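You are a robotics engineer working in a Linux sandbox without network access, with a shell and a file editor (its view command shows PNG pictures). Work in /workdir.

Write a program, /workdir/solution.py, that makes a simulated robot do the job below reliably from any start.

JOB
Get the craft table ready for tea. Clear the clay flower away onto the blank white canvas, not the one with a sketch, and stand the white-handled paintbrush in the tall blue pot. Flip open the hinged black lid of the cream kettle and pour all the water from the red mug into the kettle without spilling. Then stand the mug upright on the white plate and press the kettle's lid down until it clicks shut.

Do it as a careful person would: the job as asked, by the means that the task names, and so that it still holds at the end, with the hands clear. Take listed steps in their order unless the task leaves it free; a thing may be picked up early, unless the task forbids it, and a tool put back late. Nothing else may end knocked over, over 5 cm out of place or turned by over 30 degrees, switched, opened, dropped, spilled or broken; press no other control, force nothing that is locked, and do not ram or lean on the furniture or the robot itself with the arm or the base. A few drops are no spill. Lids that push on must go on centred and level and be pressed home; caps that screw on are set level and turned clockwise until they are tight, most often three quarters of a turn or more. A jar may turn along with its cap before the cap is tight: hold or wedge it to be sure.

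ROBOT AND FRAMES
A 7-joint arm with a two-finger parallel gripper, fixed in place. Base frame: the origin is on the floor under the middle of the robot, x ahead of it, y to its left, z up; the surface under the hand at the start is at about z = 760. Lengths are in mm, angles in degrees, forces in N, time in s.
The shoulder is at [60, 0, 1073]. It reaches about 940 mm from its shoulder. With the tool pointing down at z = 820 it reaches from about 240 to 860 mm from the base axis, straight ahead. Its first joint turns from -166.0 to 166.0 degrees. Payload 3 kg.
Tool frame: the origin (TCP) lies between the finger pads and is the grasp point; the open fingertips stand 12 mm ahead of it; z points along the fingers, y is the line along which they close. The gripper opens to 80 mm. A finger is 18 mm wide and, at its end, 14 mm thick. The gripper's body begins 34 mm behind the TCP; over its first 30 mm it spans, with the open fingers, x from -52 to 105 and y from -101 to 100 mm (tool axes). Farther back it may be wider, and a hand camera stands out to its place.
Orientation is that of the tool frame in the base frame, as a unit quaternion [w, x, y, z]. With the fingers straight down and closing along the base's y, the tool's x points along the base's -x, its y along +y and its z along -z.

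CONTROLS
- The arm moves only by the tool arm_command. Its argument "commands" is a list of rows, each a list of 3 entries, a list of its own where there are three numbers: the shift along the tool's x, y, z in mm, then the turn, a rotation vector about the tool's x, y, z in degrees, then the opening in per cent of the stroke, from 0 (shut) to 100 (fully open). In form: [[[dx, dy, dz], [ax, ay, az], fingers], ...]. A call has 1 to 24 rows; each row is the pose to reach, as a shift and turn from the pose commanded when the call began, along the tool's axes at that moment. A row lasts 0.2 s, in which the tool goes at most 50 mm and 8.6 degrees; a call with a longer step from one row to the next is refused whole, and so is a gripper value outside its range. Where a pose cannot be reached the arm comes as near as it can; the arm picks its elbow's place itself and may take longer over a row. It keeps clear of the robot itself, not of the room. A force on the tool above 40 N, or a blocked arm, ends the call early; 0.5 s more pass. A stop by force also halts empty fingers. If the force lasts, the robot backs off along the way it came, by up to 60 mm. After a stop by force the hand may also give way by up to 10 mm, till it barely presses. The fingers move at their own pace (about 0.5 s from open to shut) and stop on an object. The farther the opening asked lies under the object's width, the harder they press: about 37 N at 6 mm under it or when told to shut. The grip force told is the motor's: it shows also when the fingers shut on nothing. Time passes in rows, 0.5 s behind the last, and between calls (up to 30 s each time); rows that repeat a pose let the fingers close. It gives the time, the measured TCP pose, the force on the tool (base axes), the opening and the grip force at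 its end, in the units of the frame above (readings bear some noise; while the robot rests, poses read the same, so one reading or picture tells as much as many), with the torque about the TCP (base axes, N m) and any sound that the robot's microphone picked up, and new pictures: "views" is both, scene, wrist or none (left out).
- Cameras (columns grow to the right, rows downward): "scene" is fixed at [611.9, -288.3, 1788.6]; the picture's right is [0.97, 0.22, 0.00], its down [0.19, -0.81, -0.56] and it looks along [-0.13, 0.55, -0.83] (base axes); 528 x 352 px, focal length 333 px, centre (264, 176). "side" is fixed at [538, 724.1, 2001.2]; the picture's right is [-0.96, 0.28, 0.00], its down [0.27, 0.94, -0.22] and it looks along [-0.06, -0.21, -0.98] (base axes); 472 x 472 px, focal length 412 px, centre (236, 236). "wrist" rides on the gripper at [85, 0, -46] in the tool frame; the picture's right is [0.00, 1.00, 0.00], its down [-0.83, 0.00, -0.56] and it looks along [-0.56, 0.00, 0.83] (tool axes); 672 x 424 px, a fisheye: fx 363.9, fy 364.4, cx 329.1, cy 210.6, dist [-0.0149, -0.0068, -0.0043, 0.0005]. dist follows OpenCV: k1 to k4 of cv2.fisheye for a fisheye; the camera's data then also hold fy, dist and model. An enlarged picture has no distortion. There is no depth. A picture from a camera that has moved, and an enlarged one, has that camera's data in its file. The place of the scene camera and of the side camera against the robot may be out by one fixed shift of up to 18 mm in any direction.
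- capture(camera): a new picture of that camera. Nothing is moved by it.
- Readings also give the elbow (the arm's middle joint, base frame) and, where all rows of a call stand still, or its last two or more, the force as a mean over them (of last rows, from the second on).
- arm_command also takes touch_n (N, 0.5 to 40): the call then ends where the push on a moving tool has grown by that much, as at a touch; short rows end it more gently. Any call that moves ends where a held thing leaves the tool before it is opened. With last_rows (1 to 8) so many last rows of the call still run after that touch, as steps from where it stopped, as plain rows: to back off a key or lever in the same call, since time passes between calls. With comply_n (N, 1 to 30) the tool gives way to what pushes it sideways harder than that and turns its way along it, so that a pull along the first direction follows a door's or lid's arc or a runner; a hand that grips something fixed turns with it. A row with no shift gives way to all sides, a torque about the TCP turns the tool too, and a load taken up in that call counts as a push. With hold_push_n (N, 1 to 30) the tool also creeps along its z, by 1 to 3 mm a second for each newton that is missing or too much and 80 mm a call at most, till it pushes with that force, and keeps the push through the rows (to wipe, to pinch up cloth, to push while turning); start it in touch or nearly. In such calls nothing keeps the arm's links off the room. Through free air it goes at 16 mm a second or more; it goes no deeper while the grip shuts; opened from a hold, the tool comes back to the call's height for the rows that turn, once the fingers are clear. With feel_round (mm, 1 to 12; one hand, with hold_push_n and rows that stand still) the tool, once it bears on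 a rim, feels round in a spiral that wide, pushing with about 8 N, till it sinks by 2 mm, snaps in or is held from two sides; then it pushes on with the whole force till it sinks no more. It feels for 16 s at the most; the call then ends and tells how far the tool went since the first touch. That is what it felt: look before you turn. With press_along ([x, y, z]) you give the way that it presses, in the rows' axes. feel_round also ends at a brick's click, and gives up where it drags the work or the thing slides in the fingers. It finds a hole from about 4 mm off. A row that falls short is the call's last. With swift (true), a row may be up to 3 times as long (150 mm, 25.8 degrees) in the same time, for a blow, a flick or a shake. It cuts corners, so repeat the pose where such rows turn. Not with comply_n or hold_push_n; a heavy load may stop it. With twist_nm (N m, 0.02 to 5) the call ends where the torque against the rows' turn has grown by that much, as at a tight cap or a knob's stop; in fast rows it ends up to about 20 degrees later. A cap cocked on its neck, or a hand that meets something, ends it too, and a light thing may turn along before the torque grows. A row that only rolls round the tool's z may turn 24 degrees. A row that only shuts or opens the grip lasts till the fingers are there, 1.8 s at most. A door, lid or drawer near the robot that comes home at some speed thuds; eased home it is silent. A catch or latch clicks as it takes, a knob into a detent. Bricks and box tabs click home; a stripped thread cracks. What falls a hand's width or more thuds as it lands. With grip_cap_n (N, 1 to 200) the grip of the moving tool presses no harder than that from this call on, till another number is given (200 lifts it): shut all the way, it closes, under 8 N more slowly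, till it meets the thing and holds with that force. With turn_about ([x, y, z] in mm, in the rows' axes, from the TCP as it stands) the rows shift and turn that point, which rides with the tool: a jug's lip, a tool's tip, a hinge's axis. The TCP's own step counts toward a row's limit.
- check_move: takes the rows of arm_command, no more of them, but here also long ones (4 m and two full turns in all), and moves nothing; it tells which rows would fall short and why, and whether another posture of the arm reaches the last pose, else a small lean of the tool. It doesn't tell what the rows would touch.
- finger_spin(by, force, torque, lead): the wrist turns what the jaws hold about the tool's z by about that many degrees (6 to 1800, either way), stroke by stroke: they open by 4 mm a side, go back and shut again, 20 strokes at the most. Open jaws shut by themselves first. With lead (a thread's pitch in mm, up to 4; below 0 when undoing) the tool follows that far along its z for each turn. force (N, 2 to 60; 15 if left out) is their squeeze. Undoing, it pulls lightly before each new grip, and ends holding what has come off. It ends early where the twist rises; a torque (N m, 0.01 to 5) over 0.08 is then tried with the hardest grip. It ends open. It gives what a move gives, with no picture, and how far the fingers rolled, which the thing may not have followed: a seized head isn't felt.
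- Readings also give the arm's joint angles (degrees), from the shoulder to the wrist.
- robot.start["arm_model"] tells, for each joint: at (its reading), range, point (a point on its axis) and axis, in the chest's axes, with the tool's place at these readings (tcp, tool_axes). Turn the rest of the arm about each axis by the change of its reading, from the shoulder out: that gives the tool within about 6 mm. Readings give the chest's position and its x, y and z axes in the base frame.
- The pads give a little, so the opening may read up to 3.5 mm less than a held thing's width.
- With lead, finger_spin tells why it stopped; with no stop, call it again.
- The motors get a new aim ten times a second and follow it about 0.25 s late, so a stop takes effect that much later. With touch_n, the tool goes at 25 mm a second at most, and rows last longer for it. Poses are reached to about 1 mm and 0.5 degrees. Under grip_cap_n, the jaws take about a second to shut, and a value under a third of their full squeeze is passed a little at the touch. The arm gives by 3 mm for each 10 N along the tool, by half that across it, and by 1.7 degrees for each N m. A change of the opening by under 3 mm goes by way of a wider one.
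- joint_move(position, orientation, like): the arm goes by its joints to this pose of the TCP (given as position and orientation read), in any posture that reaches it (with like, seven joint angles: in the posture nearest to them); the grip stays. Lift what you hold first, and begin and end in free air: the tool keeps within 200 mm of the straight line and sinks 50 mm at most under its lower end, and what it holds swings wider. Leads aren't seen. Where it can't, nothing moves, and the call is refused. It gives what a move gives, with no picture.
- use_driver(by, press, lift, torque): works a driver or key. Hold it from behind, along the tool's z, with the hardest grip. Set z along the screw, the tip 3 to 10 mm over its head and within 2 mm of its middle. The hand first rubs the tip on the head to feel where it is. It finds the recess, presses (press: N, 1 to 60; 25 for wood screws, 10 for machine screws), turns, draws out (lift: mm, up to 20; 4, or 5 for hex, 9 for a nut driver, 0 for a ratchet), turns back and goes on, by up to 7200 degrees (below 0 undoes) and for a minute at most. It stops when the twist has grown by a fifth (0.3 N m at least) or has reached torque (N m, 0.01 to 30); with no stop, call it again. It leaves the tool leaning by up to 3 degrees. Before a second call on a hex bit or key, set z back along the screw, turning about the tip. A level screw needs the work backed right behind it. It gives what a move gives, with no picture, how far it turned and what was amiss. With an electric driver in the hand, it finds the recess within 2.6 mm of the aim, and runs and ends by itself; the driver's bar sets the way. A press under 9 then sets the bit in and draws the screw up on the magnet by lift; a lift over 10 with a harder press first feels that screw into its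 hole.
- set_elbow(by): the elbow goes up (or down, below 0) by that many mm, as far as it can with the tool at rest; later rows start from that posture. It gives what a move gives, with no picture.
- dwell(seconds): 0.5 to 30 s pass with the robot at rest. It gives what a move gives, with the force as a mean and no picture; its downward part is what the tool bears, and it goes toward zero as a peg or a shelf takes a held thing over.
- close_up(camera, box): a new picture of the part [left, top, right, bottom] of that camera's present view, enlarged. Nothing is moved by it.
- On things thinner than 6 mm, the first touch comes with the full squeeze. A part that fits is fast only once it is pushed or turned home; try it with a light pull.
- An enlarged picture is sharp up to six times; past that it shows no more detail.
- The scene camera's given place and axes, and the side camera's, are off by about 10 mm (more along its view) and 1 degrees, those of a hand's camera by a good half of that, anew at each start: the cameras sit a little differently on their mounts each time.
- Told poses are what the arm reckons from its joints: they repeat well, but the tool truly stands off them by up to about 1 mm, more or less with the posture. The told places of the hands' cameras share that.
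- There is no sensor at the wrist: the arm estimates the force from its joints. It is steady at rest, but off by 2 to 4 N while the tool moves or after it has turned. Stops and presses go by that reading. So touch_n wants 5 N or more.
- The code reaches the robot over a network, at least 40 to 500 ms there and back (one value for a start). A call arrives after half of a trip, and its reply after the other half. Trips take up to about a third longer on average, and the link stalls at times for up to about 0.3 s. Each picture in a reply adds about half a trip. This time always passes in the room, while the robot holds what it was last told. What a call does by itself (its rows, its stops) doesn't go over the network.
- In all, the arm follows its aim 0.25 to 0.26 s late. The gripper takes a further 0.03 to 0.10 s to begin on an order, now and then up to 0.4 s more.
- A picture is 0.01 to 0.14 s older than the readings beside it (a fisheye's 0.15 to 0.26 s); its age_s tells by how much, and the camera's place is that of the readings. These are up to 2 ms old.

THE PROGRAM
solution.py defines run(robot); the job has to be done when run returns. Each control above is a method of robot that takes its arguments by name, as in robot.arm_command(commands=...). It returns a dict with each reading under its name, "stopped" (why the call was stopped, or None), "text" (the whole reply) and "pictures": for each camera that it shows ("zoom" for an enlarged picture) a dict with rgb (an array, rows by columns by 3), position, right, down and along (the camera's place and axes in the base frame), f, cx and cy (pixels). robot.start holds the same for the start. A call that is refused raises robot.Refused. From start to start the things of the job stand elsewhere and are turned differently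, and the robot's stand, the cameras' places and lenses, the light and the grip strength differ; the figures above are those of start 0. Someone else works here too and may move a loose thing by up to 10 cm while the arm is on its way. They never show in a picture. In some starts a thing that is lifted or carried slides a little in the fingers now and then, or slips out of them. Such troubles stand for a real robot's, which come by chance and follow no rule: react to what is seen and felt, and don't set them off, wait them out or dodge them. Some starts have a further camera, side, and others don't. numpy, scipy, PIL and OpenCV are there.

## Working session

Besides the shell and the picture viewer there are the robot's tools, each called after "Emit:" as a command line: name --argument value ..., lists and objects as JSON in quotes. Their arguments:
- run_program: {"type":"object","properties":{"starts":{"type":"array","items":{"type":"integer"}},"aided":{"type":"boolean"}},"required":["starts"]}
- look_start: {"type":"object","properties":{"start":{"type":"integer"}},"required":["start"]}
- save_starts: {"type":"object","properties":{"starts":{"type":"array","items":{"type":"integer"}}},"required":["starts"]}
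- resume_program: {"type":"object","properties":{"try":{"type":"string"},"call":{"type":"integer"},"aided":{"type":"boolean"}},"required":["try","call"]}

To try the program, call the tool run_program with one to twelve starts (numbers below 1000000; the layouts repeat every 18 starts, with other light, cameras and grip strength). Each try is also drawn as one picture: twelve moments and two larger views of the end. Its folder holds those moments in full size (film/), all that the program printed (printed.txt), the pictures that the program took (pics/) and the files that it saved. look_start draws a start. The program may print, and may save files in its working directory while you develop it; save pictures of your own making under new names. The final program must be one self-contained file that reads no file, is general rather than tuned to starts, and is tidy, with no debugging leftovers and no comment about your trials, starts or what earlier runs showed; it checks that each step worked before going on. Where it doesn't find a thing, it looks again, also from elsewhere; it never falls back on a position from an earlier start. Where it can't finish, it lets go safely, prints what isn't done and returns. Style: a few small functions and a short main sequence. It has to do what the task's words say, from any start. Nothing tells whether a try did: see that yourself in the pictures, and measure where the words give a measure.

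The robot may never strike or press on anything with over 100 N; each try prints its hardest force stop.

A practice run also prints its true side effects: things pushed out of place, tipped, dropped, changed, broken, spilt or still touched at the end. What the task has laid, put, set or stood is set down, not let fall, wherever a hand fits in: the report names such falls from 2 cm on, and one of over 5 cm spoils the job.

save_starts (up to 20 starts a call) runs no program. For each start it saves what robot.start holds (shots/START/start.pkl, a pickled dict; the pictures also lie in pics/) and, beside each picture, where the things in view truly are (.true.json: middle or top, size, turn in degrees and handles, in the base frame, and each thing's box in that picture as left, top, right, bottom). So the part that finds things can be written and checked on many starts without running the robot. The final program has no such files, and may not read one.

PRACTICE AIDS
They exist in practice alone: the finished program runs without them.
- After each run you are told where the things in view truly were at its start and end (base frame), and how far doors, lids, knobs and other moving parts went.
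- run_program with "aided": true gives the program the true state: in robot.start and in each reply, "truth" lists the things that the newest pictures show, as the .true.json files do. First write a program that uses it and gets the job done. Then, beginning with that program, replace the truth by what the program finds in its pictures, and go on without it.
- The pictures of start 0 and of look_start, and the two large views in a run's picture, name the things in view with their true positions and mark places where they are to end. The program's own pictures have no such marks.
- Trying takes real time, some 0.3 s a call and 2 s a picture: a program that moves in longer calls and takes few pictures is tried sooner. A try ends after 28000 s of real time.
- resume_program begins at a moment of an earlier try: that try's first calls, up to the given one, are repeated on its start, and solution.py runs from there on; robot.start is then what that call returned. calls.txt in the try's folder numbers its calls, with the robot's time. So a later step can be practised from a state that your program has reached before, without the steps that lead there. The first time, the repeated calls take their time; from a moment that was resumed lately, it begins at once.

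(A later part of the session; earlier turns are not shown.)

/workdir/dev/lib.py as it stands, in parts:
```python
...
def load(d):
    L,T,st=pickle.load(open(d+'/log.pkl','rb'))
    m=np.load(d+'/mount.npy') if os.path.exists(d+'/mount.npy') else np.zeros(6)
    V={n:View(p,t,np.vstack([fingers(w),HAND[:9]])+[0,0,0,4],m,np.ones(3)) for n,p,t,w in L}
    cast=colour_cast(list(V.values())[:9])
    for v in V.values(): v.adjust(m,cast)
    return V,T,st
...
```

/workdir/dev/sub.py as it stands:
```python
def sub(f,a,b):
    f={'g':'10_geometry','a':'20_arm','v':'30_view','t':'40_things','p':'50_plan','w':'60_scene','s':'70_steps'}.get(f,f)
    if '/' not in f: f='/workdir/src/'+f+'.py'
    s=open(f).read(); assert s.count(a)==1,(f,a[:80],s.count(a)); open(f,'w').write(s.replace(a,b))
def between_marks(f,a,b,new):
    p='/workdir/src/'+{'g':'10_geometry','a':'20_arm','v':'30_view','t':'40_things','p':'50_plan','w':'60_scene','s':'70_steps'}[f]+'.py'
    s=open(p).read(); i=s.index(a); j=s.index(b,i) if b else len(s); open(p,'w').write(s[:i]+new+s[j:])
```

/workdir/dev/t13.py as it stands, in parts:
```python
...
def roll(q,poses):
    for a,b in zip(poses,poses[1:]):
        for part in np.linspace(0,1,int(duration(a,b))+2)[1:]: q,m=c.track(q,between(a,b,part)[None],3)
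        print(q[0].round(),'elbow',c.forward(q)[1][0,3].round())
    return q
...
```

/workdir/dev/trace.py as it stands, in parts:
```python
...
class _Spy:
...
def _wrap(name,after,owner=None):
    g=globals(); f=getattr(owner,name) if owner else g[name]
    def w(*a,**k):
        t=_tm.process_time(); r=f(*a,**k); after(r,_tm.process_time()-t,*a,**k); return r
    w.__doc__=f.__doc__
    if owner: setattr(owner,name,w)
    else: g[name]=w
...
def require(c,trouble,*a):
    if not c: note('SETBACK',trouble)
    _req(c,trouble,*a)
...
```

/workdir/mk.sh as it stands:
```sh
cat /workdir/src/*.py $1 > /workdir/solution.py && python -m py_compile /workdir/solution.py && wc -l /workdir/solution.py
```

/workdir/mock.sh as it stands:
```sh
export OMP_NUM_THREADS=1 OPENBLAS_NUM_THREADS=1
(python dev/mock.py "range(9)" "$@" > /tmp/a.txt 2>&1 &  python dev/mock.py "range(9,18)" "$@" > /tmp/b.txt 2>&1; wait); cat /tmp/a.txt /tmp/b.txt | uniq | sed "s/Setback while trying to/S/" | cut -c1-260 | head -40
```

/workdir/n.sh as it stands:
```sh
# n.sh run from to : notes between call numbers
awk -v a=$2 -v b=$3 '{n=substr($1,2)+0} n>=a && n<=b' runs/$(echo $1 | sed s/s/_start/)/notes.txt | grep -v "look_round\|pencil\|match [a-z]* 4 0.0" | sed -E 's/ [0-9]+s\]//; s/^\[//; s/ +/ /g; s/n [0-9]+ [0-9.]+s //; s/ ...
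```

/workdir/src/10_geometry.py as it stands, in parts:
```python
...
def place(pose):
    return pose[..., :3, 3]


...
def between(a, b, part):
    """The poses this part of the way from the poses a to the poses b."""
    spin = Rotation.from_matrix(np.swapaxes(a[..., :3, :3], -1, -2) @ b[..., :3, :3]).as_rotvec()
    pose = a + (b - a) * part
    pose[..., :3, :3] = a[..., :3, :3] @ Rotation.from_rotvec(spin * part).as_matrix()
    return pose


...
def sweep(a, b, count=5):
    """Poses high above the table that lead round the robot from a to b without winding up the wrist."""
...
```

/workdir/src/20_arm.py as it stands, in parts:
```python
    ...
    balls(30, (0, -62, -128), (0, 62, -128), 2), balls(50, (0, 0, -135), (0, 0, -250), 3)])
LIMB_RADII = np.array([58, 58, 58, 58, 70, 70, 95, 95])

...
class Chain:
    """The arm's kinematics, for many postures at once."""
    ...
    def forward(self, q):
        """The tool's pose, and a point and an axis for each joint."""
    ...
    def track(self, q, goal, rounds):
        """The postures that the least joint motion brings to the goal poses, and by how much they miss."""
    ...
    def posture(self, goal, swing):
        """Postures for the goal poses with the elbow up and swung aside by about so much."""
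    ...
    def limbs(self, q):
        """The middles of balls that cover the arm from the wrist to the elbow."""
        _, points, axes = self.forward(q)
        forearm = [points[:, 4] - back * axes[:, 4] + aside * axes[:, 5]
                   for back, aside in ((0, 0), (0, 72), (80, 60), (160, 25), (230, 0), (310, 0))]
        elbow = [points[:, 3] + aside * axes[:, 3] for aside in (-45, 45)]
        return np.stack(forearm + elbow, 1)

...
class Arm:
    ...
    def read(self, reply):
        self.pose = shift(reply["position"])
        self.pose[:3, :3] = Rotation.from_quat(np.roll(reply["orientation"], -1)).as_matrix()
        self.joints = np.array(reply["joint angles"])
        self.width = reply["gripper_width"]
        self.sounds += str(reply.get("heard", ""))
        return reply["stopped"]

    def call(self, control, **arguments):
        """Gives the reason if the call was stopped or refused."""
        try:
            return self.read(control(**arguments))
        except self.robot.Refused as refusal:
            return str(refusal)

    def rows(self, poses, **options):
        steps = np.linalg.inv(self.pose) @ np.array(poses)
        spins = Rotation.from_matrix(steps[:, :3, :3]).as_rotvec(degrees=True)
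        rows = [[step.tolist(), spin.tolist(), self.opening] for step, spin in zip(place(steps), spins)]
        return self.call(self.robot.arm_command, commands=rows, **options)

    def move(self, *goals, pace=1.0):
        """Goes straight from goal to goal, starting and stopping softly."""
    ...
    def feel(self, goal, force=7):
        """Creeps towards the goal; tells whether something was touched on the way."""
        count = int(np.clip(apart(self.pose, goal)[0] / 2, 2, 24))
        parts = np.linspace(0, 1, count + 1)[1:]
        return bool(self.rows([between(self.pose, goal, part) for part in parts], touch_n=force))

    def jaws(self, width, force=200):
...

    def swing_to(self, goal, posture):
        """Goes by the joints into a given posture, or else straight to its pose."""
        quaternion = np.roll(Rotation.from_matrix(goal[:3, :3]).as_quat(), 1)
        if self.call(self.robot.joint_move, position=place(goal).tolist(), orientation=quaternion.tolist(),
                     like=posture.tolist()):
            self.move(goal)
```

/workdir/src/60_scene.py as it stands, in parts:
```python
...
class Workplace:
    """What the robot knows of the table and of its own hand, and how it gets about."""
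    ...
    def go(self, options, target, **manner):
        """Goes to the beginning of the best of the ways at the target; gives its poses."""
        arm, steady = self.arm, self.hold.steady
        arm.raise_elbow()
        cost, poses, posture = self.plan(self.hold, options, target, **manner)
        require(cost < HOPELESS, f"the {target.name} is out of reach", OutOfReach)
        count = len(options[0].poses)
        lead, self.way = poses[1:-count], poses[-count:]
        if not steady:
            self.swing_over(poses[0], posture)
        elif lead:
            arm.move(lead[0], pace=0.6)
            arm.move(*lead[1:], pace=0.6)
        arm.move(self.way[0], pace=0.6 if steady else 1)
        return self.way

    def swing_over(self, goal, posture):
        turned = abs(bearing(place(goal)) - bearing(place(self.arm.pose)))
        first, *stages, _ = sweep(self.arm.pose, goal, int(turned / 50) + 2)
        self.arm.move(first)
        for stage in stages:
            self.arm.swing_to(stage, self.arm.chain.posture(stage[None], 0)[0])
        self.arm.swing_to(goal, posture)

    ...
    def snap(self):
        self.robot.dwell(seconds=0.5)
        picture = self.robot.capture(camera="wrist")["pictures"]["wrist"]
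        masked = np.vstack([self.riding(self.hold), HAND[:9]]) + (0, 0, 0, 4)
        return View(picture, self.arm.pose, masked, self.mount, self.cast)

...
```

View /workdir/v/a.png

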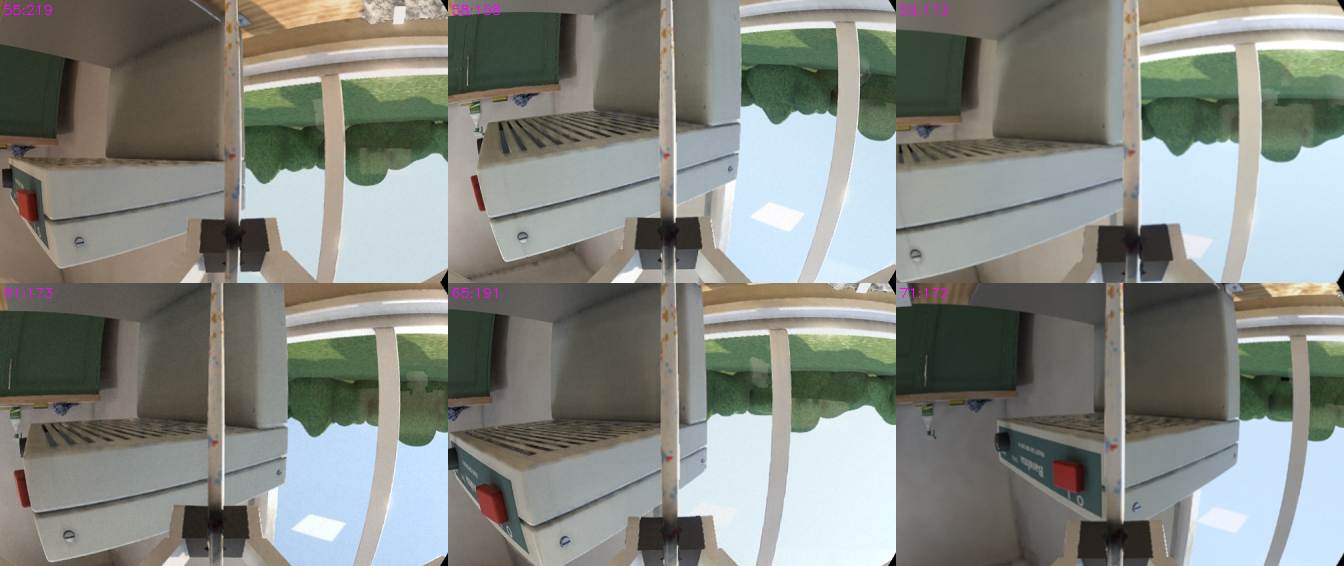

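```bash
cd /workdir && export OMP_NUM_THREADS=1 OPENBLAS_NUM_THREADS=1; python - <<'E'
exec(open('dev/sub.py').read())
between_marks('a','    def swing_to(',None,'''    def swing_to(self, goal, posture, splits=3):
        """Goes by the joints into a given posture, in shorter stages if there is no way in one."""
        quaternion = np.roll(Rotation.from_matrix(goal[:3, :3]).as_quat(), 1)
        refused = self.call(self.robot.joint_move, position=place(goal).tolist(), orientation=quaternion.tolist(),
                            like=posture.tolist())
        if refused and splits:
            stage = sweep(self.pose, goal, 3)[1]
            self.swing_to(stage, self.chain.track((self.joints + posture)[None] / 2, stage[None], 10)[0][0], splits - 1)
            self.swing_to(goal, posture, splits - 1)
        elif refused:
            self.move(goal)
''')
sub('a','''        return bool(self.rows([between(self.pose, goal, part) for part in parts], touch_n=force))
''','''        stopped = self.rows([between(self.pose, goal, part) for part in parts], touch_n=force)
        require("blocked" not in str(stopped), stopped, Blocked)
        return bool(stopped)
''')
sub('a','LIMB_RADII = np.array([58, 58, 58, 58, 70, 70, 95, 95])','LIMB_RADII = np.array([58, 58, 58, 58, 70, 70, 95, 95, 70])')
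sub('a','''        return np.stack(forearm + elbow, 1)''','''        return np.stack([*forearm, *elbow, points[:, 1] + 200 * axes[:, 2]], 1)''')
sub('a','cover the arm from the wrist to the elbow','cover the arm from the wrist to the upper arm')
sub('w','''            self.swing_over(poses[0], posture)
        elif''','''            self.swing_over(poses[0], posture)
            require(abs(arm.joints - posture).max() < 35, "the arm did not get into the rehearsed posture", Blocked)
        elif''')
E
python - <<'E'
exec(open('/workdir/dev/lib2.py').read())
st=pickle.load(open('/workdir/shots/0/start.pkl','rb')); c=Chain(st)
np.set_printoptions(precision=2,suppress=True)
t,p,a=c.forward(np.array([[0,0,0,90,0,90,0.]])); print(p[0],a[0],c.limbs(np.array([[0,0,0,90,0,90,0.]])))
E
```

```text
[[  60.     -0.2  1073.1 ]
 [  60.     -0.2  1073.1 ]
 [  59.97   -0.17 1389.14]
 [ 142.44   -0.2  1389.07]
 [ 526.48   -0.13 1471.59]
 [ 526.48   -0.13 1471.59]
 [ 614.43   -0.18 1364.61]] [[ 0.  0.  1.]
 [ 0.  1.  0.]
 [-0. -0.  1.]
 [-0.  1. -0.]
 [ 1.  0.  0.]
 [-0.  1.  0.]
 [-0.  0. -1.]] [[[ 526.48   -0.13 1471.59]
  [ 526.48   71.87 1471.59]
  [ 446.48   59.87 1471.59]
  [ 366.48   24.86 1471.58]
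  [ 296.48   -0.14 1471.58]
  [ 216.48   -0.14 1471.58]
  [ 142.44  -45.2  1389.07]
  [ 142.44   44.8  1389.07]
  [  59.98   -0.21 1273.1 ]]]
```

```bash
cd /workdir && export OMP_NUM_THREADS=1 OPENBLAS_NUM_THREADS=1; cp dev/trace.py dev/trace2.py; cat >> dev/trace2.py <<'E'
def close(r,t,w,thing,*a,**k):
    if thing is not w.pot: w.arm.move(r[0],pace=0.6); w.snap()
_wrap('approach',close,Workplace)
_lg=Workplace.let_go
def rest(w,width):
    thing=w.hold.thing; w.snap(); _lg(w,width)
Workplace.let_go=rest
E
sh mock.sh 12; sh mk.sh dev/trace2.py
```

```text
S lay the clay flower on the blank canvas: the flower is out of reach
Not done: lay the clay flower on the blank canvas; stand the white-handled paintbrush in the blue pot; flip the kettle's lid open; pour the water from the red mug into the kettle; stand the mug on the white plate; press the kettle's lid shut
0 pick:flo c2+404 t59 l20 z786 sw70 | pick:flo c2+404 t59 l20 z786 sw70 | pick:flo c2+404 t59 l20 z786 sw70 | pick:flo c2+404 t59 l20 z786 sw70 | pick:flo c2+404 t59 l20 z786 sw70 | pick:flo c2+404 t59 l20 z786 sw70 | pick:flo c2+404 t59 l20 z786 sw70 | pick:f
S lay the clay flower on the blank canvas: the flower is out of reach
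Not done: lay the clay flower on the blank canvas; stand the white-handled paintbrush in the blue pot; flip the kettle's lid open; pour the water from the red mug into the kettle; stand the mug on the white plate; press the kettle's lid shut
1 pick:flo c2+402 t101 l20 z786 sw-70 | pick:flo c2+402 t101 l20 z786 sw-70 | pick:flo c2+402 t101 l20 z786 sw-70 | pick:flo c2+402 t101 l20 z786 sw-70 | pick:flo c2+402 t101 l20 z786 sw-70 | pick:flo c2+402 t101 l20 z786 sw-70 | pick:flo c2+402 t101 l20 z786 
S lay the clay flower on the blank canvas: the flower is out of reach
Not done: lay the clay flower on the blank canvas; stand the white-handled paintbrush in the blue pot; flip the kettle's lid open; pour the water from the red mug into the kettle; stand the mug on the white plate; press the kettle's lid shut
2 pick:flo c0+400 t53 l15 z786 | pick:flo c0+400 t53 l15 z786 | pick:flo c0+400 t53 l15 z786 | pick:flo c0+400 t53 l15 z786 | pick:flo c0+400 t53 l15 z786 | pick:flo c0+400 t53 l15 z786 | pick:flo c0+400 t53 l15 z786 | pick:flo c0+400 t53 l15 z786
S lay the clay flower on the blank canvas: the flower is out of reach
Not done: lay the clay flower on the blank canvas; stand the white-handled paintbrush in the blue pot; flip the kettle's lid open; pour the water from the red mug into the kettle; stand the mug on the white plate; press the kettle's lid shut
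3 pick:flo c1+405 t51 l-15 z786 | pick:flo c1+405 t51 l-15 z786 | pick:flo c1+405 t51 l-15 z786 | pick:flo c1+405 t51 l-15 z786 | pick:flo c1+405 t51 l-15 z786 | pick:flo c1+405 t51 l-15 z786 | pick:flo c1+405 t51 l-15 z786 | pick:flo c1+405 t51 l-15 z786
S lay the clay flower on the blank canvas: the flower is out of reach
Not done: lay the clay flower on the blank canvas; stand the white-handled paintbrush in the blue pot; flip the kettle's lid open; pour the water from the red mug into the kettle; stand the mug on the white plate; press the kettle's lid shut
4 pick:flo c0+400 t104 l10 z786 | pick:flo c0+400 t104 l10 z786 | pick:flo c0+400 t104 l10 z786 | pick:flo c0+400 t104 l10 z786 | pick:flo c0+400 t104 l10 z786 | pick:flo c0+400 t104 l10 z786 | pick:flo c0+400 t104 l10 z786 | pick:flo c0+400 t104 l10 z786
S lay the clay flower on the blank canvas: the flower is out of reach
Not done: lay the clay flower on the blank canvas; stand the white-handled paintbrush in the blue pot; flip the kettle's lid open; pour the water from the red mug into the kettle; stand the mug on the white plate; press the kettle's lid shut
5 pick:flo c7+405 t170 l-15 z786 sw70 | pick:flo c7+405 t170 l-15 z786 sw70 | pick:flo c7+405 t170 l-15 z786 sw70 | pick:flo c7+405 t170 l-15 z786 sw70 | pick:flo c7+405 t170 l-15 z786 sw70 | pick:flo c7+405 t170 l-15 z786 sw70 | pick:flo c7+405 t170 l-15 z786
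S lay the clay flower on the blank canvas: the flower is out of reach
Not done: lay the clay flower on the blank canvas; stand the white-handled paintbrush in the blue pot; flip the kettle's lid open; pour the water from the red mug into the kettle; stand the mug on the white plate; press the kettle's lid shut
6 pick:flo c1+400 t101 l10 z786 sw-35 | pick:flo c1+400 t101 l10 z786 sw-35 | pick:flo c1+400 t101 l10 z786 sw-35 | pick:flo c1+400 t101 l10 z786 sw-35 | pick:flo c1+400 t101 l10 z786 sw-35 | pick:flo c1+400 t101 l10 z786 sw-35 | pick:flo c1+400 t101 l10 z786 
S lay the clay flower on the blank canvas: the flower is out of reach
Not done: lay the clay flower on the blank canvas; stand the white-handled paintbrush in the blue pot; flip the kettle's lid open; pour the water from the red mug into the kettle; stand the mug on the white plate; press the kettle's lid shut
7 pick:flo c5+403 t-3 l25 z785 sw35 | pick:flo c5+403 t-3 l25 z785 sw35 | pick:flo c5+403 t-3 l25 z785 sw35 | pick:flo c5+403 t-3 l25 z785 sw35 | pick:flo c5+403 t-3 l25 z785 sw35 | pick:flo c5+403 t-3 l25 z785 sw35 | pick:flo c5+403 t-3 l25 z785 sw35 | pick:f
S lay the clay flower on the blank canvas: the flower is out of reach
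Not done: lay the clay flower on the blank canvas; stand the white-handled paintbrush in the blue pot; flip the kettle's lid open; pour the water from the red mug into the kettle; stand the mug on the white plate; press the kettle's lid shut
8 pick:flo c2+405 t59 l20 z786 sw70 | pick:flo c2+405 t59 l20 z786 sw70 | pick:flo c2+405 t59 l20 z786 sw70 | pick:flo c2+405 t59 l20 z786 sw70 | pick:flo c2+405 t59 l20 z786 sw70 | pick:flo c2+405 t59 l20 z786 sw70 | pick:flo c2+405 t59 l20 z786 sw70 | pick:f
S lay the clay flower on the blank canvas: the flower is out of reach
Not done: lay the clay flower on the blank canvas; stand the white-handled paintbrush in the blue pot; flip the kettle's lid open; pour the water from the red mug into the kettle; stand the mug on the white plate; press the kettle's lid shut
9 pick:flo c2+401 t-124 l-20 z786 sw-35 | pick:flo c2+401 t-124 l-20 z786 sw-35 | pick:flo c2+401 t-124 l-20 z786 sw-35 | pick:flo c2+401 t-124 l-20 z786 sw-35 | pick:flo c2+401 t-124 l-20 z786 sw-35 | pick:flo c2+401 t-124 l-20 z786 sw-35 | pick:flo c2+401 t-
S lay the clay flower on the blank canvas: the flower is out of reach
Not done: lay the clay flower on the blank canvas; stand the white-handled paintbrush in the blue pot; flip the kettle's lid open; pour the water from the red mug into the kettle; stand the mug on the white plate; press the kettle's lid shut
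10 pick:flo c5+403 t-3 l25 z785 sw35 | pick:flo c5+403 t-3 l25 z785 sw35 | pick:flo c5+403 t-3 l25 z785 sw35 | pick:flo c5+403 t-3 l25 z785 sw35 | pick:flo c5+403 t-3 l25 z785 sw35 | pick:flo c5+403 t-3 l25 z785 sw35 | pick:flo c5+403 t-3 l25 z785 sw35 | pick:
S lay the clay flower on the blank canvas: the flower is out of reach
Not done: lay the clay flower on the blank canvas; stand the white-handled paintbrush in the blue pot; flip the kettle's lid open; pour the water from the red mug into the kettle; stand the mug on the white plate; press the kettle's lid shut
11 pick:flo c0+401 t47 l10 z786 | pick:flo c0+401 t47 l10 z786 | pick:flo c0+401 t47 l10 z786 | pick:flo c0+401 t47 l10 z786 | pick:flo c0+401 t47 l10 z786 | pick:flo c0+401 t47 l10 z786 | pick:flo c0+401 t47 l10 z786 | pick:flo c0+401 t47 l10 z786
S lay the clay flower on the blank canvas: the flower is out of reach
Not done: lay the clay flower on the blank canvas; stand the white-handled paintbrush in the blue pot; flip the kettle's lid open; pour the water from the red mug into the kettle; stand the mug on the white plate; press the kettle's lid shut
12 pick:flo c1+400 t51 l15 z786 sw35 | pick:flo c1+400 t51 l15 z786 sw35 | pick:flo c1+400 t51 l15 z786 sw35 | pick:flo c1+400 t51 l15 z786 sw35 | pick:flo c1+400 t51 l15 z786 sw35 | pick:flo c1+400 t51 l15 z786 sw35 | pick:flo c1+400 t51 l15 z786 sw35 | pick:
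S lay the clay flower on the blank canvas: the flower is out of reach
1407 /workdir/solution.py
```

```bash
cd /workdir && export OMP_NUM_THREADS=1 OPENBLAS_NUM_THREADS=1; python - <<'E'
exec(open('dev/sub.py').read())
sub('a','LIMB_RADII = np.array([58, 58, 58, 58, 70, 70, 95, 95, 70])','LIMB_RADII = np.array([58, 58, 58, 58, 70, 70, 95, 95])')
sub('a','''        return np.stack([*forearm, *elbow, points[:, 1] + 200 * axes[:, 2]], 1)''','''        return np.stack(forearm + elbow, 1)''')
sub('a','cover the arm from the wrist to the upper arm','cover the arm from the wrist to the elbow')
E
sed -i 's/cut -c1-260 | head -40/cut -c1-160 | head -24/' mock.sh; sh mock.sh 14; sh mk.sh dev/trace2.py
```

```text
0 
1 
2 
3 
4 
5 
6 
7 pour:ket c4+18 t56 l-84 z1121 s-1
8 
9 
10 
11 
12 
13 pour:ket c4+23 t49 l-84 z1121 s+1
14 
15 
16 
17 
1407 /workdir/solution.py
```

Emit:
run_program --starts '[64,55,75,78,80,88]' --aided true

```text
start 64: the program ran to its end; ended at 442 s after 292 calls; force stops 1, the hardest at 54 N; side effects: none; picture: runs/020_start64/film.png
truly, at the start (base frame, mm): clay flower middle [699.0, 231.0, 789.0], turned -180.0 degrees; blank canvas middle [704.0, -94.0, 768.0], turned 7.0 degrees; flat paintbrush middle [569.0, 147.0, 772.0], turned 142.0 degrees; brush pot top [966.0, -21.0, 764.0], turned -172.0 degrees; kettle lid middle [317.0, 185.0, 959.0], turned to -0.0 degrees (shut 0.0, open 82.0); mug middle [462.0, -25.0, 807.0], turned 33.0 degrees; kettle middle [295.0, 203.0, 858.0], turned 141.0 degrees; side plate middle [305.0, 569.0, 770.0], turned 171.0 degrees
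truly, at the end (base frame, mm): clay flower middle [683.0, -97.0, 794.0], turned 165.0 degrees; blank canvas middle [704.0, -94.0, 768.0], turned 7.0 degrees; flat paintbrush middle [571.0, 146.0, 772.0], turned 141.0 degrees; brush pot top [967.0, -22.0, 764.0], turned -172.0 degrees; kettle lid middle [317.0, 185.0, 959.0], turned to -0.0 degrees (shut 0.0, open 82.0); mug middle [462.0, -25.0, 807.0], turned 33.0 degrees; kettle middle [296.0, 203.0, 858.0], turned 141.0 degrees; side plate middle [305.0, 569.0, 770.0], turned 171.0 degrees; red paint dish middle [450.0, -180.0, 773.0], turned 180.0 degrees; blue paint dish middle [450.0, -265.0, 773.0], turned 180.0 degrees; wide paintbrush middle [370.0, -283.0, 764.0], turned -89.0 degrees; fine paintbrush middle [330.0, -283.0, 764.0], turned -89.0 degrees; yellow paint dish middle [450.0, -350.0, 773.0], turned 180.0 degrees; sketched canvas middle [630.0, -350.0, 768.0], turned -87.0 degrees; dryer switch middle [864.0, -209.0, 993.0], turned to -10.0 degrees (shut -10.0, open 10.0)
truly, parts that move: kettle lid turns from 0 (shut) to 82 (open) degrees: -0 at the start, -0 to -0 on the way, -0 at the end; kettle switch turns from 0 (shut) to 14 (open) degrees: -0 at the start, -0 to -0 on the way, 0 at the end; silver bottle flip lid turns from 0 (shut) to 150 (open) degrees: -0 at the start, -0 to -0 on the way, -0 at the end; ivory bottle flip lid turns from 0 (shut) to 150 (open) degrees: -0 at the start, -0 to -0 on the way, -0 at the end; stone taupe bottle flip lid turns from 0 (shut) to 150 (open) degrees: -0 at the start, -0 to -0 on the way, -0 at the end; dryer switch turns from -10 (shut) to 10 (open) degrees: -10 at the start, -10 to -10 on the way, -10 at the end; dryer heat dial turns from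 -50 (shut) to 50 (open) degrees: -50 at the start, -50 to -50 on the way, -50 at the end; slate grey bottle flip lid turns from 0 (shut) to 150 (open) degrees: 0 at the start, 0 to 0 on the way, 0 at the end
Setback while trying to stand the white-handled paintbrush in the blue pot: the arm did not get into the rehearsed posture
Setback while trying to stand the white-handled paintbrush in the blue pot: stopped in row 8: the arm was blocked; the commanded pose is now the measured one
Setback while trying to stand the white-handled paintbrush in the blue pot: stopped in row 2: the arm was blocked (upper arm on something outside); the commanded pose is now the measured one
Setback while trying to stand the white-handled paintbrush in the blue pot: the arm did not get into the rehearsed posture
Setback while trying to stand the white-handled paintbrush in the blue pot: what is held has turned in the fingers
Setback while trying to stand the white-handled paintbrush in the blue pot: what is held has turned in the fingers
Setback while trying to stand the white-handled paintbrush in the blue pot: what is held has turned in the fingers
Setback while trying to stand the white-handled paintbrush in the blue pot: what is held has turned in the fingers
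Setback while trying to set down what is still in the hand: stopped in row 12: the force on the tool passed its limit at 54 N (the readings are from after the stop); the commanded pose is now the measured one
Not done: stand the white-handled paintbrush in the blue pot; flip the kettle's lid open; pour the water from the red mug into the kettle; stand the mug on the white plate; press the kettle's lid shut

start 55: the program ran to its end; ended at 718 s after 395 calls; force stops 0; side effects: none; picture: runs/020_start55/film.png
truly, at the start (base frame, mm): clay flower middle [699.0, 381.0, 789.0], turned -180.0 degrees; blank canvas middle [694.0, 51.0, 768.0], turned -91.0 degrees; flat paintbrush middle [587.0, 343.0, 772.0], turned -101.0 degrees; brush pot top [903.0, 101.0, 764.0], turned -7.0 degrees; kettle lid middle [364.0, 449.0, 959.0], turned to -0.0 degrees (shut 0.0, open 82.0); mug middle [343.0, 248.0, 807.0], turned -64.0 degrees; kettle middle [336.0, 450.0, 858.0], turned -180.0 degrees; side plate middle [400.0, 754.0, 770.0], turned 47.0 degrees
truly, at the end (base frame, mm): clay flower middle [673.0, 44.0, 794.0], turned -135.0 degrees; blank canvas middle [695.0, 50.0, 768.0], turned -91.0 degrees; flat paintbrush middle [921.0, 90.0, 845.0], turned -33.0 degrees; kettle lid middle [364.0, 449.0, 959.0], turned to -0.0 degrees (shut 0.0, open 82.0); mug middle [393.0, 739.0, 814.0], turned -104.0 degrees; kettle middle [336.0, 450.0, 858.0], turned 180.0 degrees; side plate middle [400.0, 754.0, 770.0], turned 47.0 degrees; kettle switch middle [312.0, 547.0, 782.0], turned to 0.0 degrees (shut 0.0, open 14.0); water pot middle [643.0, 634.0, 800.0], turned -180.0 degrees; tea biscuit middle [674.0, 788.0, 792.0], turned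 177.0 degrees; tea biscuit middle [681.0, 773.0, 790.0], turned 177.0 degrees; grape middle [691.0, 741.0, 785.0], turned -180.0 degrees; grape middle [704.0, 733.0, 799.0], turned -180.0 degrees; tea biscuit middle [693.0, 796.0, 789.0], turned 177.0 degrees; grape middle [725.0, 742.0, 822.0], turned -180.0 degrees; grape middle [714.0, 749.0, 806.0], turned -180.0 degrees
truly, parts that move: kettle lid turns from 0 (shut) to 82 (open) degrees: -0 at the start, -0 to 82 on the way, -0 at the end; kettle switch turns from 0 (shut) to 14 (open) degrees: -0 at the start, -0 to -0 on the way, 0 at the end; silver bottle flip lid turns from 0 (shut) to 150 (open) degrees: -0 at the start, -0 to -0 on the way, -0 at the end; dryer switch turns from -10 (shut) to 10 (open) degrees: -10 at the start, -10 to -10 on the way, -10 at the end; dryer heat dial turns from -50 (shut) to 50 (open) degrees: -50 at the start, -50 to -50 on the way, -50 at the end; ivory bottle flip lid turns from 0 (shut) to 150 (open) degrees: -0 at the start, -0 to -0 on the way, -0 at the end; stone taupe bottle flip lid turns from 0 (shut) to 150 (open) degrees: -0 at the start, -0 to -0 on the way, -0 at the end; right table drawer slides from 0 (shut) to 330 (open) mm: 0 at the start, 0 to 0 on the way, 0 at the end

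start 75: the program ran to its end; ended at 611 s after 380 calls; force stops 0; side effects: none; picture: runs/020_start75/film.png
truly, at the start (base frame, mm): clay flower middle [700.0, 381.0, 789.0], turned 180.0 degrees; blank canvas middle [613.0, 62.0, 768.0], turned -87.0 degrees; flat paintbrush middle [607.0, 307.0, 772.0], turned 95.0 degrees; brush pot top [901.0, 86.0, 764.0], turned 74.0 degrees; kettle lid middle [423.0, 409.0, 959.0], turned to -0.0 degrees (shut 0.0, open 82.0); mug middle [343.0, 59.0, 807.0], turned -113.0 degrees; kettle middle [403.0, 390.0, 858.0], turned -136.0 degrees; side plate middle [424.0, 736.0, 770.0], turned -151.0 degrees; dryer switch middle [864.0, -60.0, 993.0], turned to -10.0 degrees (shut -10.0, open 10.0)
truly, at the end (base frame, mm): clay flower middle [592.0, 58.0, 794.0], turned -119.0 degrees; blank canvas middle [613.0, 62.0, 768.0], turned -87.0 degrees; flat paintbrush middle [915.0, 70.0, 845.0], turned -45.0 degrees; brush pot top [901.0, 86.0, 764.0], turned 74.0 degrees; kettle lid middle [422.0, 408.0, 959.0], turned to -0.0 degrees (shut 0.0, open 82.0); mug middle [420.0, 750.0, 814.0], turned 127.0 degrees; kettle middle [401.0, 389.0, 858.0], turned -137.0 degrees; side plate middle [424.0, 736.0, 770.0], turned -151.0 degrees; kettle switch middle [318.0, 443.0, 782.0], turned to 0.0 degrees (shut 0.0, open 14.0); water pot middle [643.0, 634.0, 800.0], turned 180.0 degrees; tea biscuit middle [675.0, 788.0, 792.0], turned 177.0 degrees; tea biscuit middle [682.0, 772.0, 790.0], turned 177.0 degrees; grape middle [691.0, 741.0, 785.0], turned 180.0 degrees; grape middle [705.0, 733.0, 799.0], turned 180.0 degrees; grape middle [725.0, 742.0, 822.0], turned 180.0 degrees; grape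 middle [718.0, 716.0, 807.0], turned 180.0 degrees
truly, parts that move: kettle lid turns from 0 (shut) to 82 (open) degrees: -0 at the start, -0 to 82 on the way, -0 at the end; dryer switch turns from -10 (shut) to 10 (open) degrees: -10 at the start, -10 to -10 on the way, -10 at the end; kettle switch turns from 0 (shut) to 14 (open) degrees: -0 at the start, -0 to -0 on the way, 0 at the end; silver bottle flip lid turns from 0 (shut) to 150 (open) degrees: -0 at the start, -0 to -0 on the way, -0 at the end; dryer heat dial turns from -50 (shut) to 50 (open) degrees: -50 at the start, -50 to -50 on the way, -50 at the end; ivory bottle flip lid turns from 0 (shut) to 150 (open) degrees: -0 at the start, -0 to -0 on the way, -0 at the end; stone taupe bottle flip lid turns from 0 (shut) to 150 (open) degrees: -0 at the start, -0 to -0 on the way, -0 at the end; slate grey bottle flip lid turns from 0 (shut) to 150 (open) degrees: 0 at the start, 0 to 0 on the way, 0 at the end

start 78: the program ran to its end; ended at 488 s after 306 calls; force stops 0; side effects: mug is still touched; picture: runs/020_start78/film.png
truly, at the start (base frame, mm): clay flower middle [700.0, 381.0, 789.0], turned 180.0 degrees; blank canvas middle [670.0, 34.0, 768.0], turned 73.0 degrees; flat paintbrush middle [583.0, 305.0, 772.0], turned -1.0 degrees; brush pot top [924.0, 96.0, 764.0], turned 149.0 degrees; kettle lid middle [364.0, 449.0, 959.0], turned to -0.0 degrees (shut 0.0, open 82.0); mug middle [329.0, 66.0, 807.0], turned 172.0 degrees; kettle middle [336.0, 450.0, 858.0], turned 180.0 degrees; side plate middle [316.0, 755.0, 770.0], turned 14.0 degrees
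truly, at the end (base frame, mm): clay flower middle [651.0, 34.0, 794.0], turned 120.0 degrees; blank canvas middle [670.0, 34.0, 768.0], turned 73.0 degrees; flat paintbrush middle [924.0, 98.0, 857.0], turned -71.0 degrees; brush pot top [924.0, 96.0, 764.0], turned 149.0 degrees; kettle lid middle [315.0, 449.0, 1016.0], turned to 81.7 degrees (shut 0.0, open 82.0); mug middle [329.0, 177.0, 959.0], turned 174.0 degrees; kettle middle [336.0, 450.0, 858.0], turned -180.0 degrees; side plate middle [316.0, 755.0, 770.0], turned 14.0 degrees; red paint dish middle [450.0, -30.0, 773.0], turned 180.0 degrees; blue paint dish middle [450.0, -115.0, 773.0], turned 180.0 degrees; fine paintbrush middle [330.0, -133.0, 764.0], turned -89.0 degrees; wide paintbrush middle [370.0, -133.0, 764.0], turned -89.0 degrees; yellow paint dish middle [450.0, -200.0, 773.0], turned 180.0 degrees; kettle switch middle [312.0, 546.0, 782.0], turned to 0.0 degrees (shut 0.0, open 14.0)
truly, parts that move: kettle lid turns from 0 (shut) to 82 (open) degrees: -0 at the start, -0 to 81.7 on the way, 81.7 at the end; kettle switch turns from 0 (shut) to 14 (open) degrees: -0 at the start, -0 to -0 on the way, 0 at the end; silver bottle flip lid turns from 0 (shut) to 150 (open) degrees: -0 at the start, -0 to -0 on the way, -0 at the end; dryer switch turns from -10 (shut) to 10 (open) degrees: -10 at the start, -10 to -10 on the way, -10 at the end; dryer heat dial turns from -50 (shut) to 50 (open) degrees: -50 at the start, -50 to -50 on the way, -50 at the end; ivory bottle flip lid turns from 0 (shut) to 150 (open) degrees: -0 at the start, -0 to -0 on the way, -0 at the end; stone taupe bottle flip lid turns from 0 (shut) to 150 (open) degrees: -0 at the start, -0 to -0 on the way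, -0 at the end; slate grey bottle flip lid turns from 0 (shut) to 150 (open) degrees: 0 at the start, 0 to 0 on the way, 0 at the end
Setback while trying to pour the water from the red mug into the kettle: the kettle is out of reach
CRASH

start 80: the program ran to its end; ended at 651 s after 431 calls; force stops 0; side effects: none; picture: runs/020_start80/film.png
truly, at the start (base frame, mm): clay flower middle [750.0, 281.0, 789.0], turned 180.0 degrees; blank canvas middle [724.0, -56.0, 768.0], turned 110.0 degrees; flat paintbrush middle [612.0, 431.0, 772.0], turned 58.0 degrees; brush pot top [938.0, 25.0, 764.0], turned 83.0 degrees; kettle lid middle [406.0, 386.0, 959.0], turned to -0.0 degrees (shut 0.0, open 82.0); mug middle [308.0, 155.0, 807.0], turned -66.0 degrees; kettle middle [396.0, 412.0, 858.0], turned 112.0 degrees; side plate middle [472.0, 786.0, 770.0], turned -169.0 degrees
truly, at the end (base frame, mm): clay flower middle [707.0, -62.0, 794.0], turned 135.0 degrees; blank canvas middle [724.0, -56.0, 768.0], turned 110.0 degrees; flat paintbrush middle [952.0, 9.0, 845.0], turned -51.0 degrees; brush pot top [938.0, 25.0, 764.0], turned 83.0 degrees; kettle lid middle [407.0, 385.0, 959.0], turned to -0.0 degrees (shut 0.0, open 82.0); mug middle [454.0, 753.0, 814.0], turned -103.0 degrees; kettle middle [398.0, 411.0, 858.0], turned 111.0 degrees; side plate middle [472.0, 786.0, 770.0], turned -169.0 degrees; kettle switch middle [479.0, 468.0, 782.0], turned to 0.0 degrees (shut 0.0, open 14.0); tea biscuit middle [725.0, 688.0, 792.0], turned 177.0 degrees; tea biscuit middle [732.0, 672.0, 790.0], turned 177.0 degrees; tea biscuit middle [743.0, 695.0, 789.0], turned 177.0 degrees; water pot middle [695.0, 536.0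, 800.0], turned -180.0 degrees; grape middle [741.0, 641.0, 785.0], turned 180.0 degrees; tea biscuit middle [756.0, 709.0, 788.0], turned 177.0 degrees; grape middle [755.0, 633.0, 799.0], turned 180.0 degrees
truly, parts that move: kettle lid turns from 0 (shut) to 82 (open) degrees: -0 at the start, -0 to 82 on the way, -0 at the end; kettle switch turns from 0 (shut) to 14 (open) degrees: -0 at the start, -0 to -0 on the way, 0 at the end; silver bottle flip lid turns from 0 (shut) to 150 (open) degrees: -0 at the start, -0 to -0 on the way, -0 at the end; ivory bottle flip lid turns from 0 (shut) to 150 (open) degrees: -0 at the start, -0 to -0 on the way, -0 at the end; dryer switch turns from -10 (shut) to 10 (open) degrees: -10 at the start, -10 to -10 on the way, -10 at the end; dryer heat dial turns from -50 (shut) to 50 (open) degrees: -50 at the start, -50 to -50 on the way, -50 at the end; stone taupe bottle flip lid turns from 0 (shut) to 150 (open) degrees: -0 at the start, -0 to -0 on the way, -0 at the end; raw sienna bottle flip lid turns from 0 (shut) to 150 (open) degrees: 0 at the start, 0 to 0 on the way, 0 at the end

start 88: the program ran to its end; ended at 789 s after 395 calls; force stops 0; side effects: none; picture: runs/020_start88/film.png
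truly, at the start (base frame, mm): clay flower middle [750.0, 281.0, 789.0], turned 180.0 degrees; blank canvas middle [670.0, -83.0, 768.0], turned 90.0 degrees; flat paintbrush middle [604.0, 264.0, 772.0], turned -107.0 degrees; brush pot top [829.0, -73.0, 764.0], turned 154.0 degrees; kettle lid middle [370.0, 317.0, 959.0], turned to -0.0 degrees (shut 0.0, open 82.0); mug middle [500.0, 138.0, 807.0], turned 178.0 degrees; kettle middle [397.0, 318.0, 858.0], turned 4.0 degrees; side plate middle [440.0, 737.0, 770.0], turned 143.0 degrees
truly, at the end (base frame, mm): clay flower middle [646.0, -85.0, 794.0], turned -165.0 degrees; blank canvas middle [670.0, -83.0, 768.0], turned 90.0 degrees; flat paintbrush middle [848.0, -64.0, 845.0], turned 33.0 degrees; brush pot top [829.0, -73.0, 764.0], turned 154.0 degrees; kettle lid middle [368.0, 316.0, 959.0], turned to -0.0 degrees (shut 0.0, open 82.0); mug middle [435.0, 749.0, 814.0], turned 131.0 degrees; kettle middle [396.0, 319.0, 858.0], turned 6.0 degrees; side plate middle [440.0, 737.0, 770.0], turned 143.0 degrees; tea biscuit middle [725.0, 688.0, 792.0], turned 177.0 degrees; water pot middle [693.0, 534.0, 800.0], turned 180.0 degrees; tea biscuit middle [732.0, 672.0, 790.0], turned 177.0 degrees; tea biscuit middle [743.0, 695.0, 789.0], turned 177.0 degrees; grape middle [741.0, 641.0, 785.0], turned 180.0 degrees; grape middle [755.0, 633.0, 799.0], turned 180.0 degrees; tea biscuit middle [756.0, 709.0, 788.0], turned 177.0 degrees; grape middle [764.0, 649.0, 806.0], turned 180.0 degrees
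truly, parts that move: kettle lid turns from 0 (shut) to 82 (open) degrees: -0 at the start, -0 to 82 on the way, -0 at the end; kettle switch turns from 0 (shut) to 14 (open) degrees: -0 at the start, -0 to -0 on the way, 0 at the end; silver bottle flip lid turns from 0 (shut) to 150 (open) degrees: -0 at the start, -0 to -0 on the way, -0 at the end; ivory bottle flip lid turns from 0 (shut) to 150 (open) degrees: -0 at the start, -0 to -0 on the way, -0 at the end; dryer switch turns from -10 (shut) to 10 (open) degrees: -10 at the start, -10 to -10 on the way, -10 at the end; dryer heat dial turns from -50 (shut) to 50 (open) degrees: -50 at the start, -50 to -50 on the way, -50 at the end; stone taupe bottle flip lid turns from 0 (shut) to 150 (open) degrees: -0 at the start, -0 to -0 on the way, -0 at the end
```

```bash
cd /workdir; f(){ sh n.sh $1 $2 $3 | grep -vE "match [a-z]* 4"; }; echo 64; f 020s64 135 300; echo 78; f 020s78 270 345; grep -A14 CRASH runs/020_start78/notes.txt | tail -12
```

```text
64
141 potted False
157 plan pot take_brush pref 0.7 effort 0.8 twist -32 lean 60 sw -35 [ 620. 10. 1210.]
157 plan pot take_brush pref 1.1 effort 1.8 twist -32 lean 62 sw -35 [ 620. 7. 1210.]
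157 plan pot take_brush pref 2.5 effort 4.7 twist -32 lean 64 sw -35 [ 620. 4. 1210.]
157 plan pot take_brush pref 0.5 effort 156.3 twist 11 lean 90 sw 35 [ 620. -24. 1210.]
158 plan brush w pref 10.5 effort 9.3 twist 126 lean -10 sw -70 [557. 157. 781.]
163 match brush 1 0.598 err(1.6,-1.7,0|-0.3)
169 arm {touch_n: 6} z 781.1 w 32 F [1,0.4,-0.6] row 13: touch 
171 arm {grip_cap_n: 200} z 782.6 w 5.9 F [1.5,0.2,-1.2] 
174 INHAND brush [13.8 -1.4 12.7] tilt 0 z 820 w 5.9
176 plan pot w pref 2.5 effort 4.5 twist -32 lean 64 sw -35 [ 620. 6. 1210.]
178 REFUSED joint_move it found no way there; nothing moved
179 REFUSED joint_move it found no way there; nothing moved
181 REFUSED joint_move it found no way there; nothing moved
182 REFUSED joint_move it found no way there; nothing moved
184 REFUSED joint_move it found no way there; nothing moved
186 REFUSED joint_move it found no way there; nothing moved
187 REFUSED joint_move it found no way there; nothing moved
188 REFUSED joint_move it found no way there; nothing moved
189 INHAND brush [13.4 0.8 14.2] tilt 19 z 1194 w 5.9
190 REFUSED joint_move it found no way there; nothing moved
192 REFUSED joint_move it found no way there; nothing moved
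193 REFUSED joint_move it found no way there; nothing moved
195 REFUSED joint_move it found no way there; nothing moved
196 SETBACK the arm did not get into the rehearsed posture
199 INHAND brush [10.4 1.4 4.6] tilt 21 z 873 w 5.9
199 arm {} z 884.4 w 5.9 F [-7,1.8,-9.3] row 8: the arm was blocked 
200 arm {} z 885.3 w 5.9 F [-7,2.4,-8.6] row 2: the arm was blocked (upper arm on something outside) 
203 plan pot w pref 3.5 effort 28.3 twist -11 lean 58 sw 0 [ 620. -8. 1210.]
205 REFUSED joint_move it found no way there; nothing moved
206 REFUSED joint_move it found no way there; nothing moved
207 REFUSED joint_move it found no way there; nothing moved
208 REFUSED joint_move it found no way there; nothing moved
210 REFUSED joint_move it found no way there; nothing moved
212 REFUSED joint_move it found no way there; nothing moved
213 REFUSED joint_move it found no way there; nothing moved
215 REFUSED joint_move it found no way there; nothing moved
217 REFUSED joint_move it found no way there; nothing moved
218 REFUSED joint_move it found no way there; nothing moved
219 REFUSED joint_move it found no way there; nothing moved
221 REFUSED joint_move it found no way there; nothing moved
223 REFUSED joint_move it found no way there; nothing moved
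224 REFUSED joint_move it found no way there; nothing moved
226 REFUSED joint_move it found no way there; nothing moved
227 SETBACK the arm did not get into the rehearsed posture
228 INHAND brush [12.5 0.7 6.7] tilt 4 z 1069 w 5.9
231 plan pot w pref 3.5 effort 44.8 twist 10 lean 58 sw 0 [ 620. -19. 1210.]
236 brush in hand turned 60; tilt est 90 true 30
236 SETBACK what is held has turned in the fingers
239 plan pot w pref 1.9 effort 0.1 twist -11 lean 36 sw 0 [ 620. -5. 1210.]
244 brush in hand turned 60; tilt est 90 true 31
244 match pot 1 0.525 err(3.2,-0.4,0|0)
247 brush in hand turned 17; tilt est 29 true 14
247 SETBACK what is held has turned in the fingers
250 plan pot w pref 0.9 effort 150.4 twist 11 lean 89 sw 35 [ 620. -22. 1210.]
255 brush in hand turned 60; tilt est 90 true 31
255 SETBACK what is held has turned in the fingers
258 plan pot w pref 1.9 effort 0.1 twist -11 lean 36 sw 0 [ 620. -5. 1210.]
263 brush in hand turned 60; tilt est 90 true 31
263 match pot 1 0.529 err(4,-0.4,0|0)
266 brush in hand turned 19; tilt est 27 true 15
266 SETBACK what is held has turned in the fingers
266 ===== stand_brush False
269 plan brush put_back pref 1.4 effort 10 twist 126 lean -10 sw -70 [556. 156. 783.]
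273 INHAND brush [13.4 -1.1 3.5] tilt 52 z 845 w 5.9
273 arm {} z 846 w 5.9 F [1.6,0.1,0.7] row 12: the force on the tool passed its limit at 54 N (the 
276 plan brush put_back pref 21.4 effort 10 twist 126 lean -10 sw -70 [556. 156. 783.]
280 INHAND brush [15.3 -1. 7.5] tilt 27 z 804 w 5.9
281 INHAND brush [15.5 -1.6 12.5] tilt 3 z 772 w 5.9
281 arm {touch_n: 6} z 781.6 w 5.9 F [-1.5,-0.4,-1.7] row 16: touch 
286 ===== put_back True
286 END
287 plan mug run pref 0 effort 0 twist -82 lean -20 sw 0 [ 441. -97. 1033.]
78
286 plan plate take_mug pref 0.2 effort 0 twist -30 lean 22 sw 0 [337. 724. 844.]
286 plan kettle take_mug pref 4.2 effort 0 twist 82 lean -92 sw 0 [ 411. 463. 1124.]
286 plan plate take_mug pref 0.2 effort 0.2 twist -30 lean 30 sw 0 [337. 724. 849.]
286 plan kettle take_mug pref 4.2 effort 0 twist 72 lean -84 sw 0 [ 411. 460. 1122.]
286 plan plate take_mug pref 0.2 effort 0.2 twist 46 lean 22 sw 0 [283. 739. 844.]
286 plan kettle take_mug pref 4.5 effort 1.8 twist 164 lean -92 sw 35 [ 404. 424. 1124.]
286 plan plate take_mug pref 0.2 effort 0 twist 46 lean 30 sw 0 [283. 739. 849.]
286 plan kettle take_mug pref 4.2 effort 1.1 twist 37 lean -84 sw 0 [ 337. 440. 1122.]
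287 plan mug w pref 9.4 effort 5.6 twist -116 lean 30 sw 70 [382. 52. 843.]
292 match mug 1 0.224 err(1.2,0.3,0|0.8)
300 arm {grip_cap_n: 200} z 840.5 w 5.9 F [0.8,-0.1,0.6] 
303 INHAND mug [ 12.4 -52.7 32.3] tilt 2 z 855 w 5.7
305 plan kettle w pref 1.3 effort 426.8 twist -24 lean -84 sw - [ 345. 477. 1038.]
305 SETBACK the kettle is out of reach
306 plan mug put_back pref 0 effort 11.2 twist -122 lean 30 sw - [382. 48. 840.]
306 CRASH py",line 1296,in recover
  File "solution.py", line 1280, in put_back
    _, pose = work.go([Option(0, [raised(pose, 200), pose]) for pose in poses], thing)
              ~~~~~~~^^^^^^^^^^^^^^^^^^^^^^^^^^^^^^^^^^^^^^^^^^^^^^^^^^^^^^^^^^^^^^^^^
  File "solution.py", line 846, in go
    cost, poses, posture = self.plan(self.hold, options, target, **manner)
                           ~~~~~~~~~^^^^^^^^^^^^^^^^^^^^^^^^^^^^^^^^^^^^^^
  File "solution.py", line 836, in plan
    costs += rehearse(arm.chain, postures, ways, np.vstack([self.riding(hold), beam]),
                      self.obstacles(target.clutter, hold.thing),
                      self.obstacles(target.clutter, hold.thing, touch and target))
numpy._core._exceptions._UFuncOutputCastingError: Cannot cast ufunc 'add' output from dtype('float64') to dtype('int64') with casting rule 'same_kind'
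```

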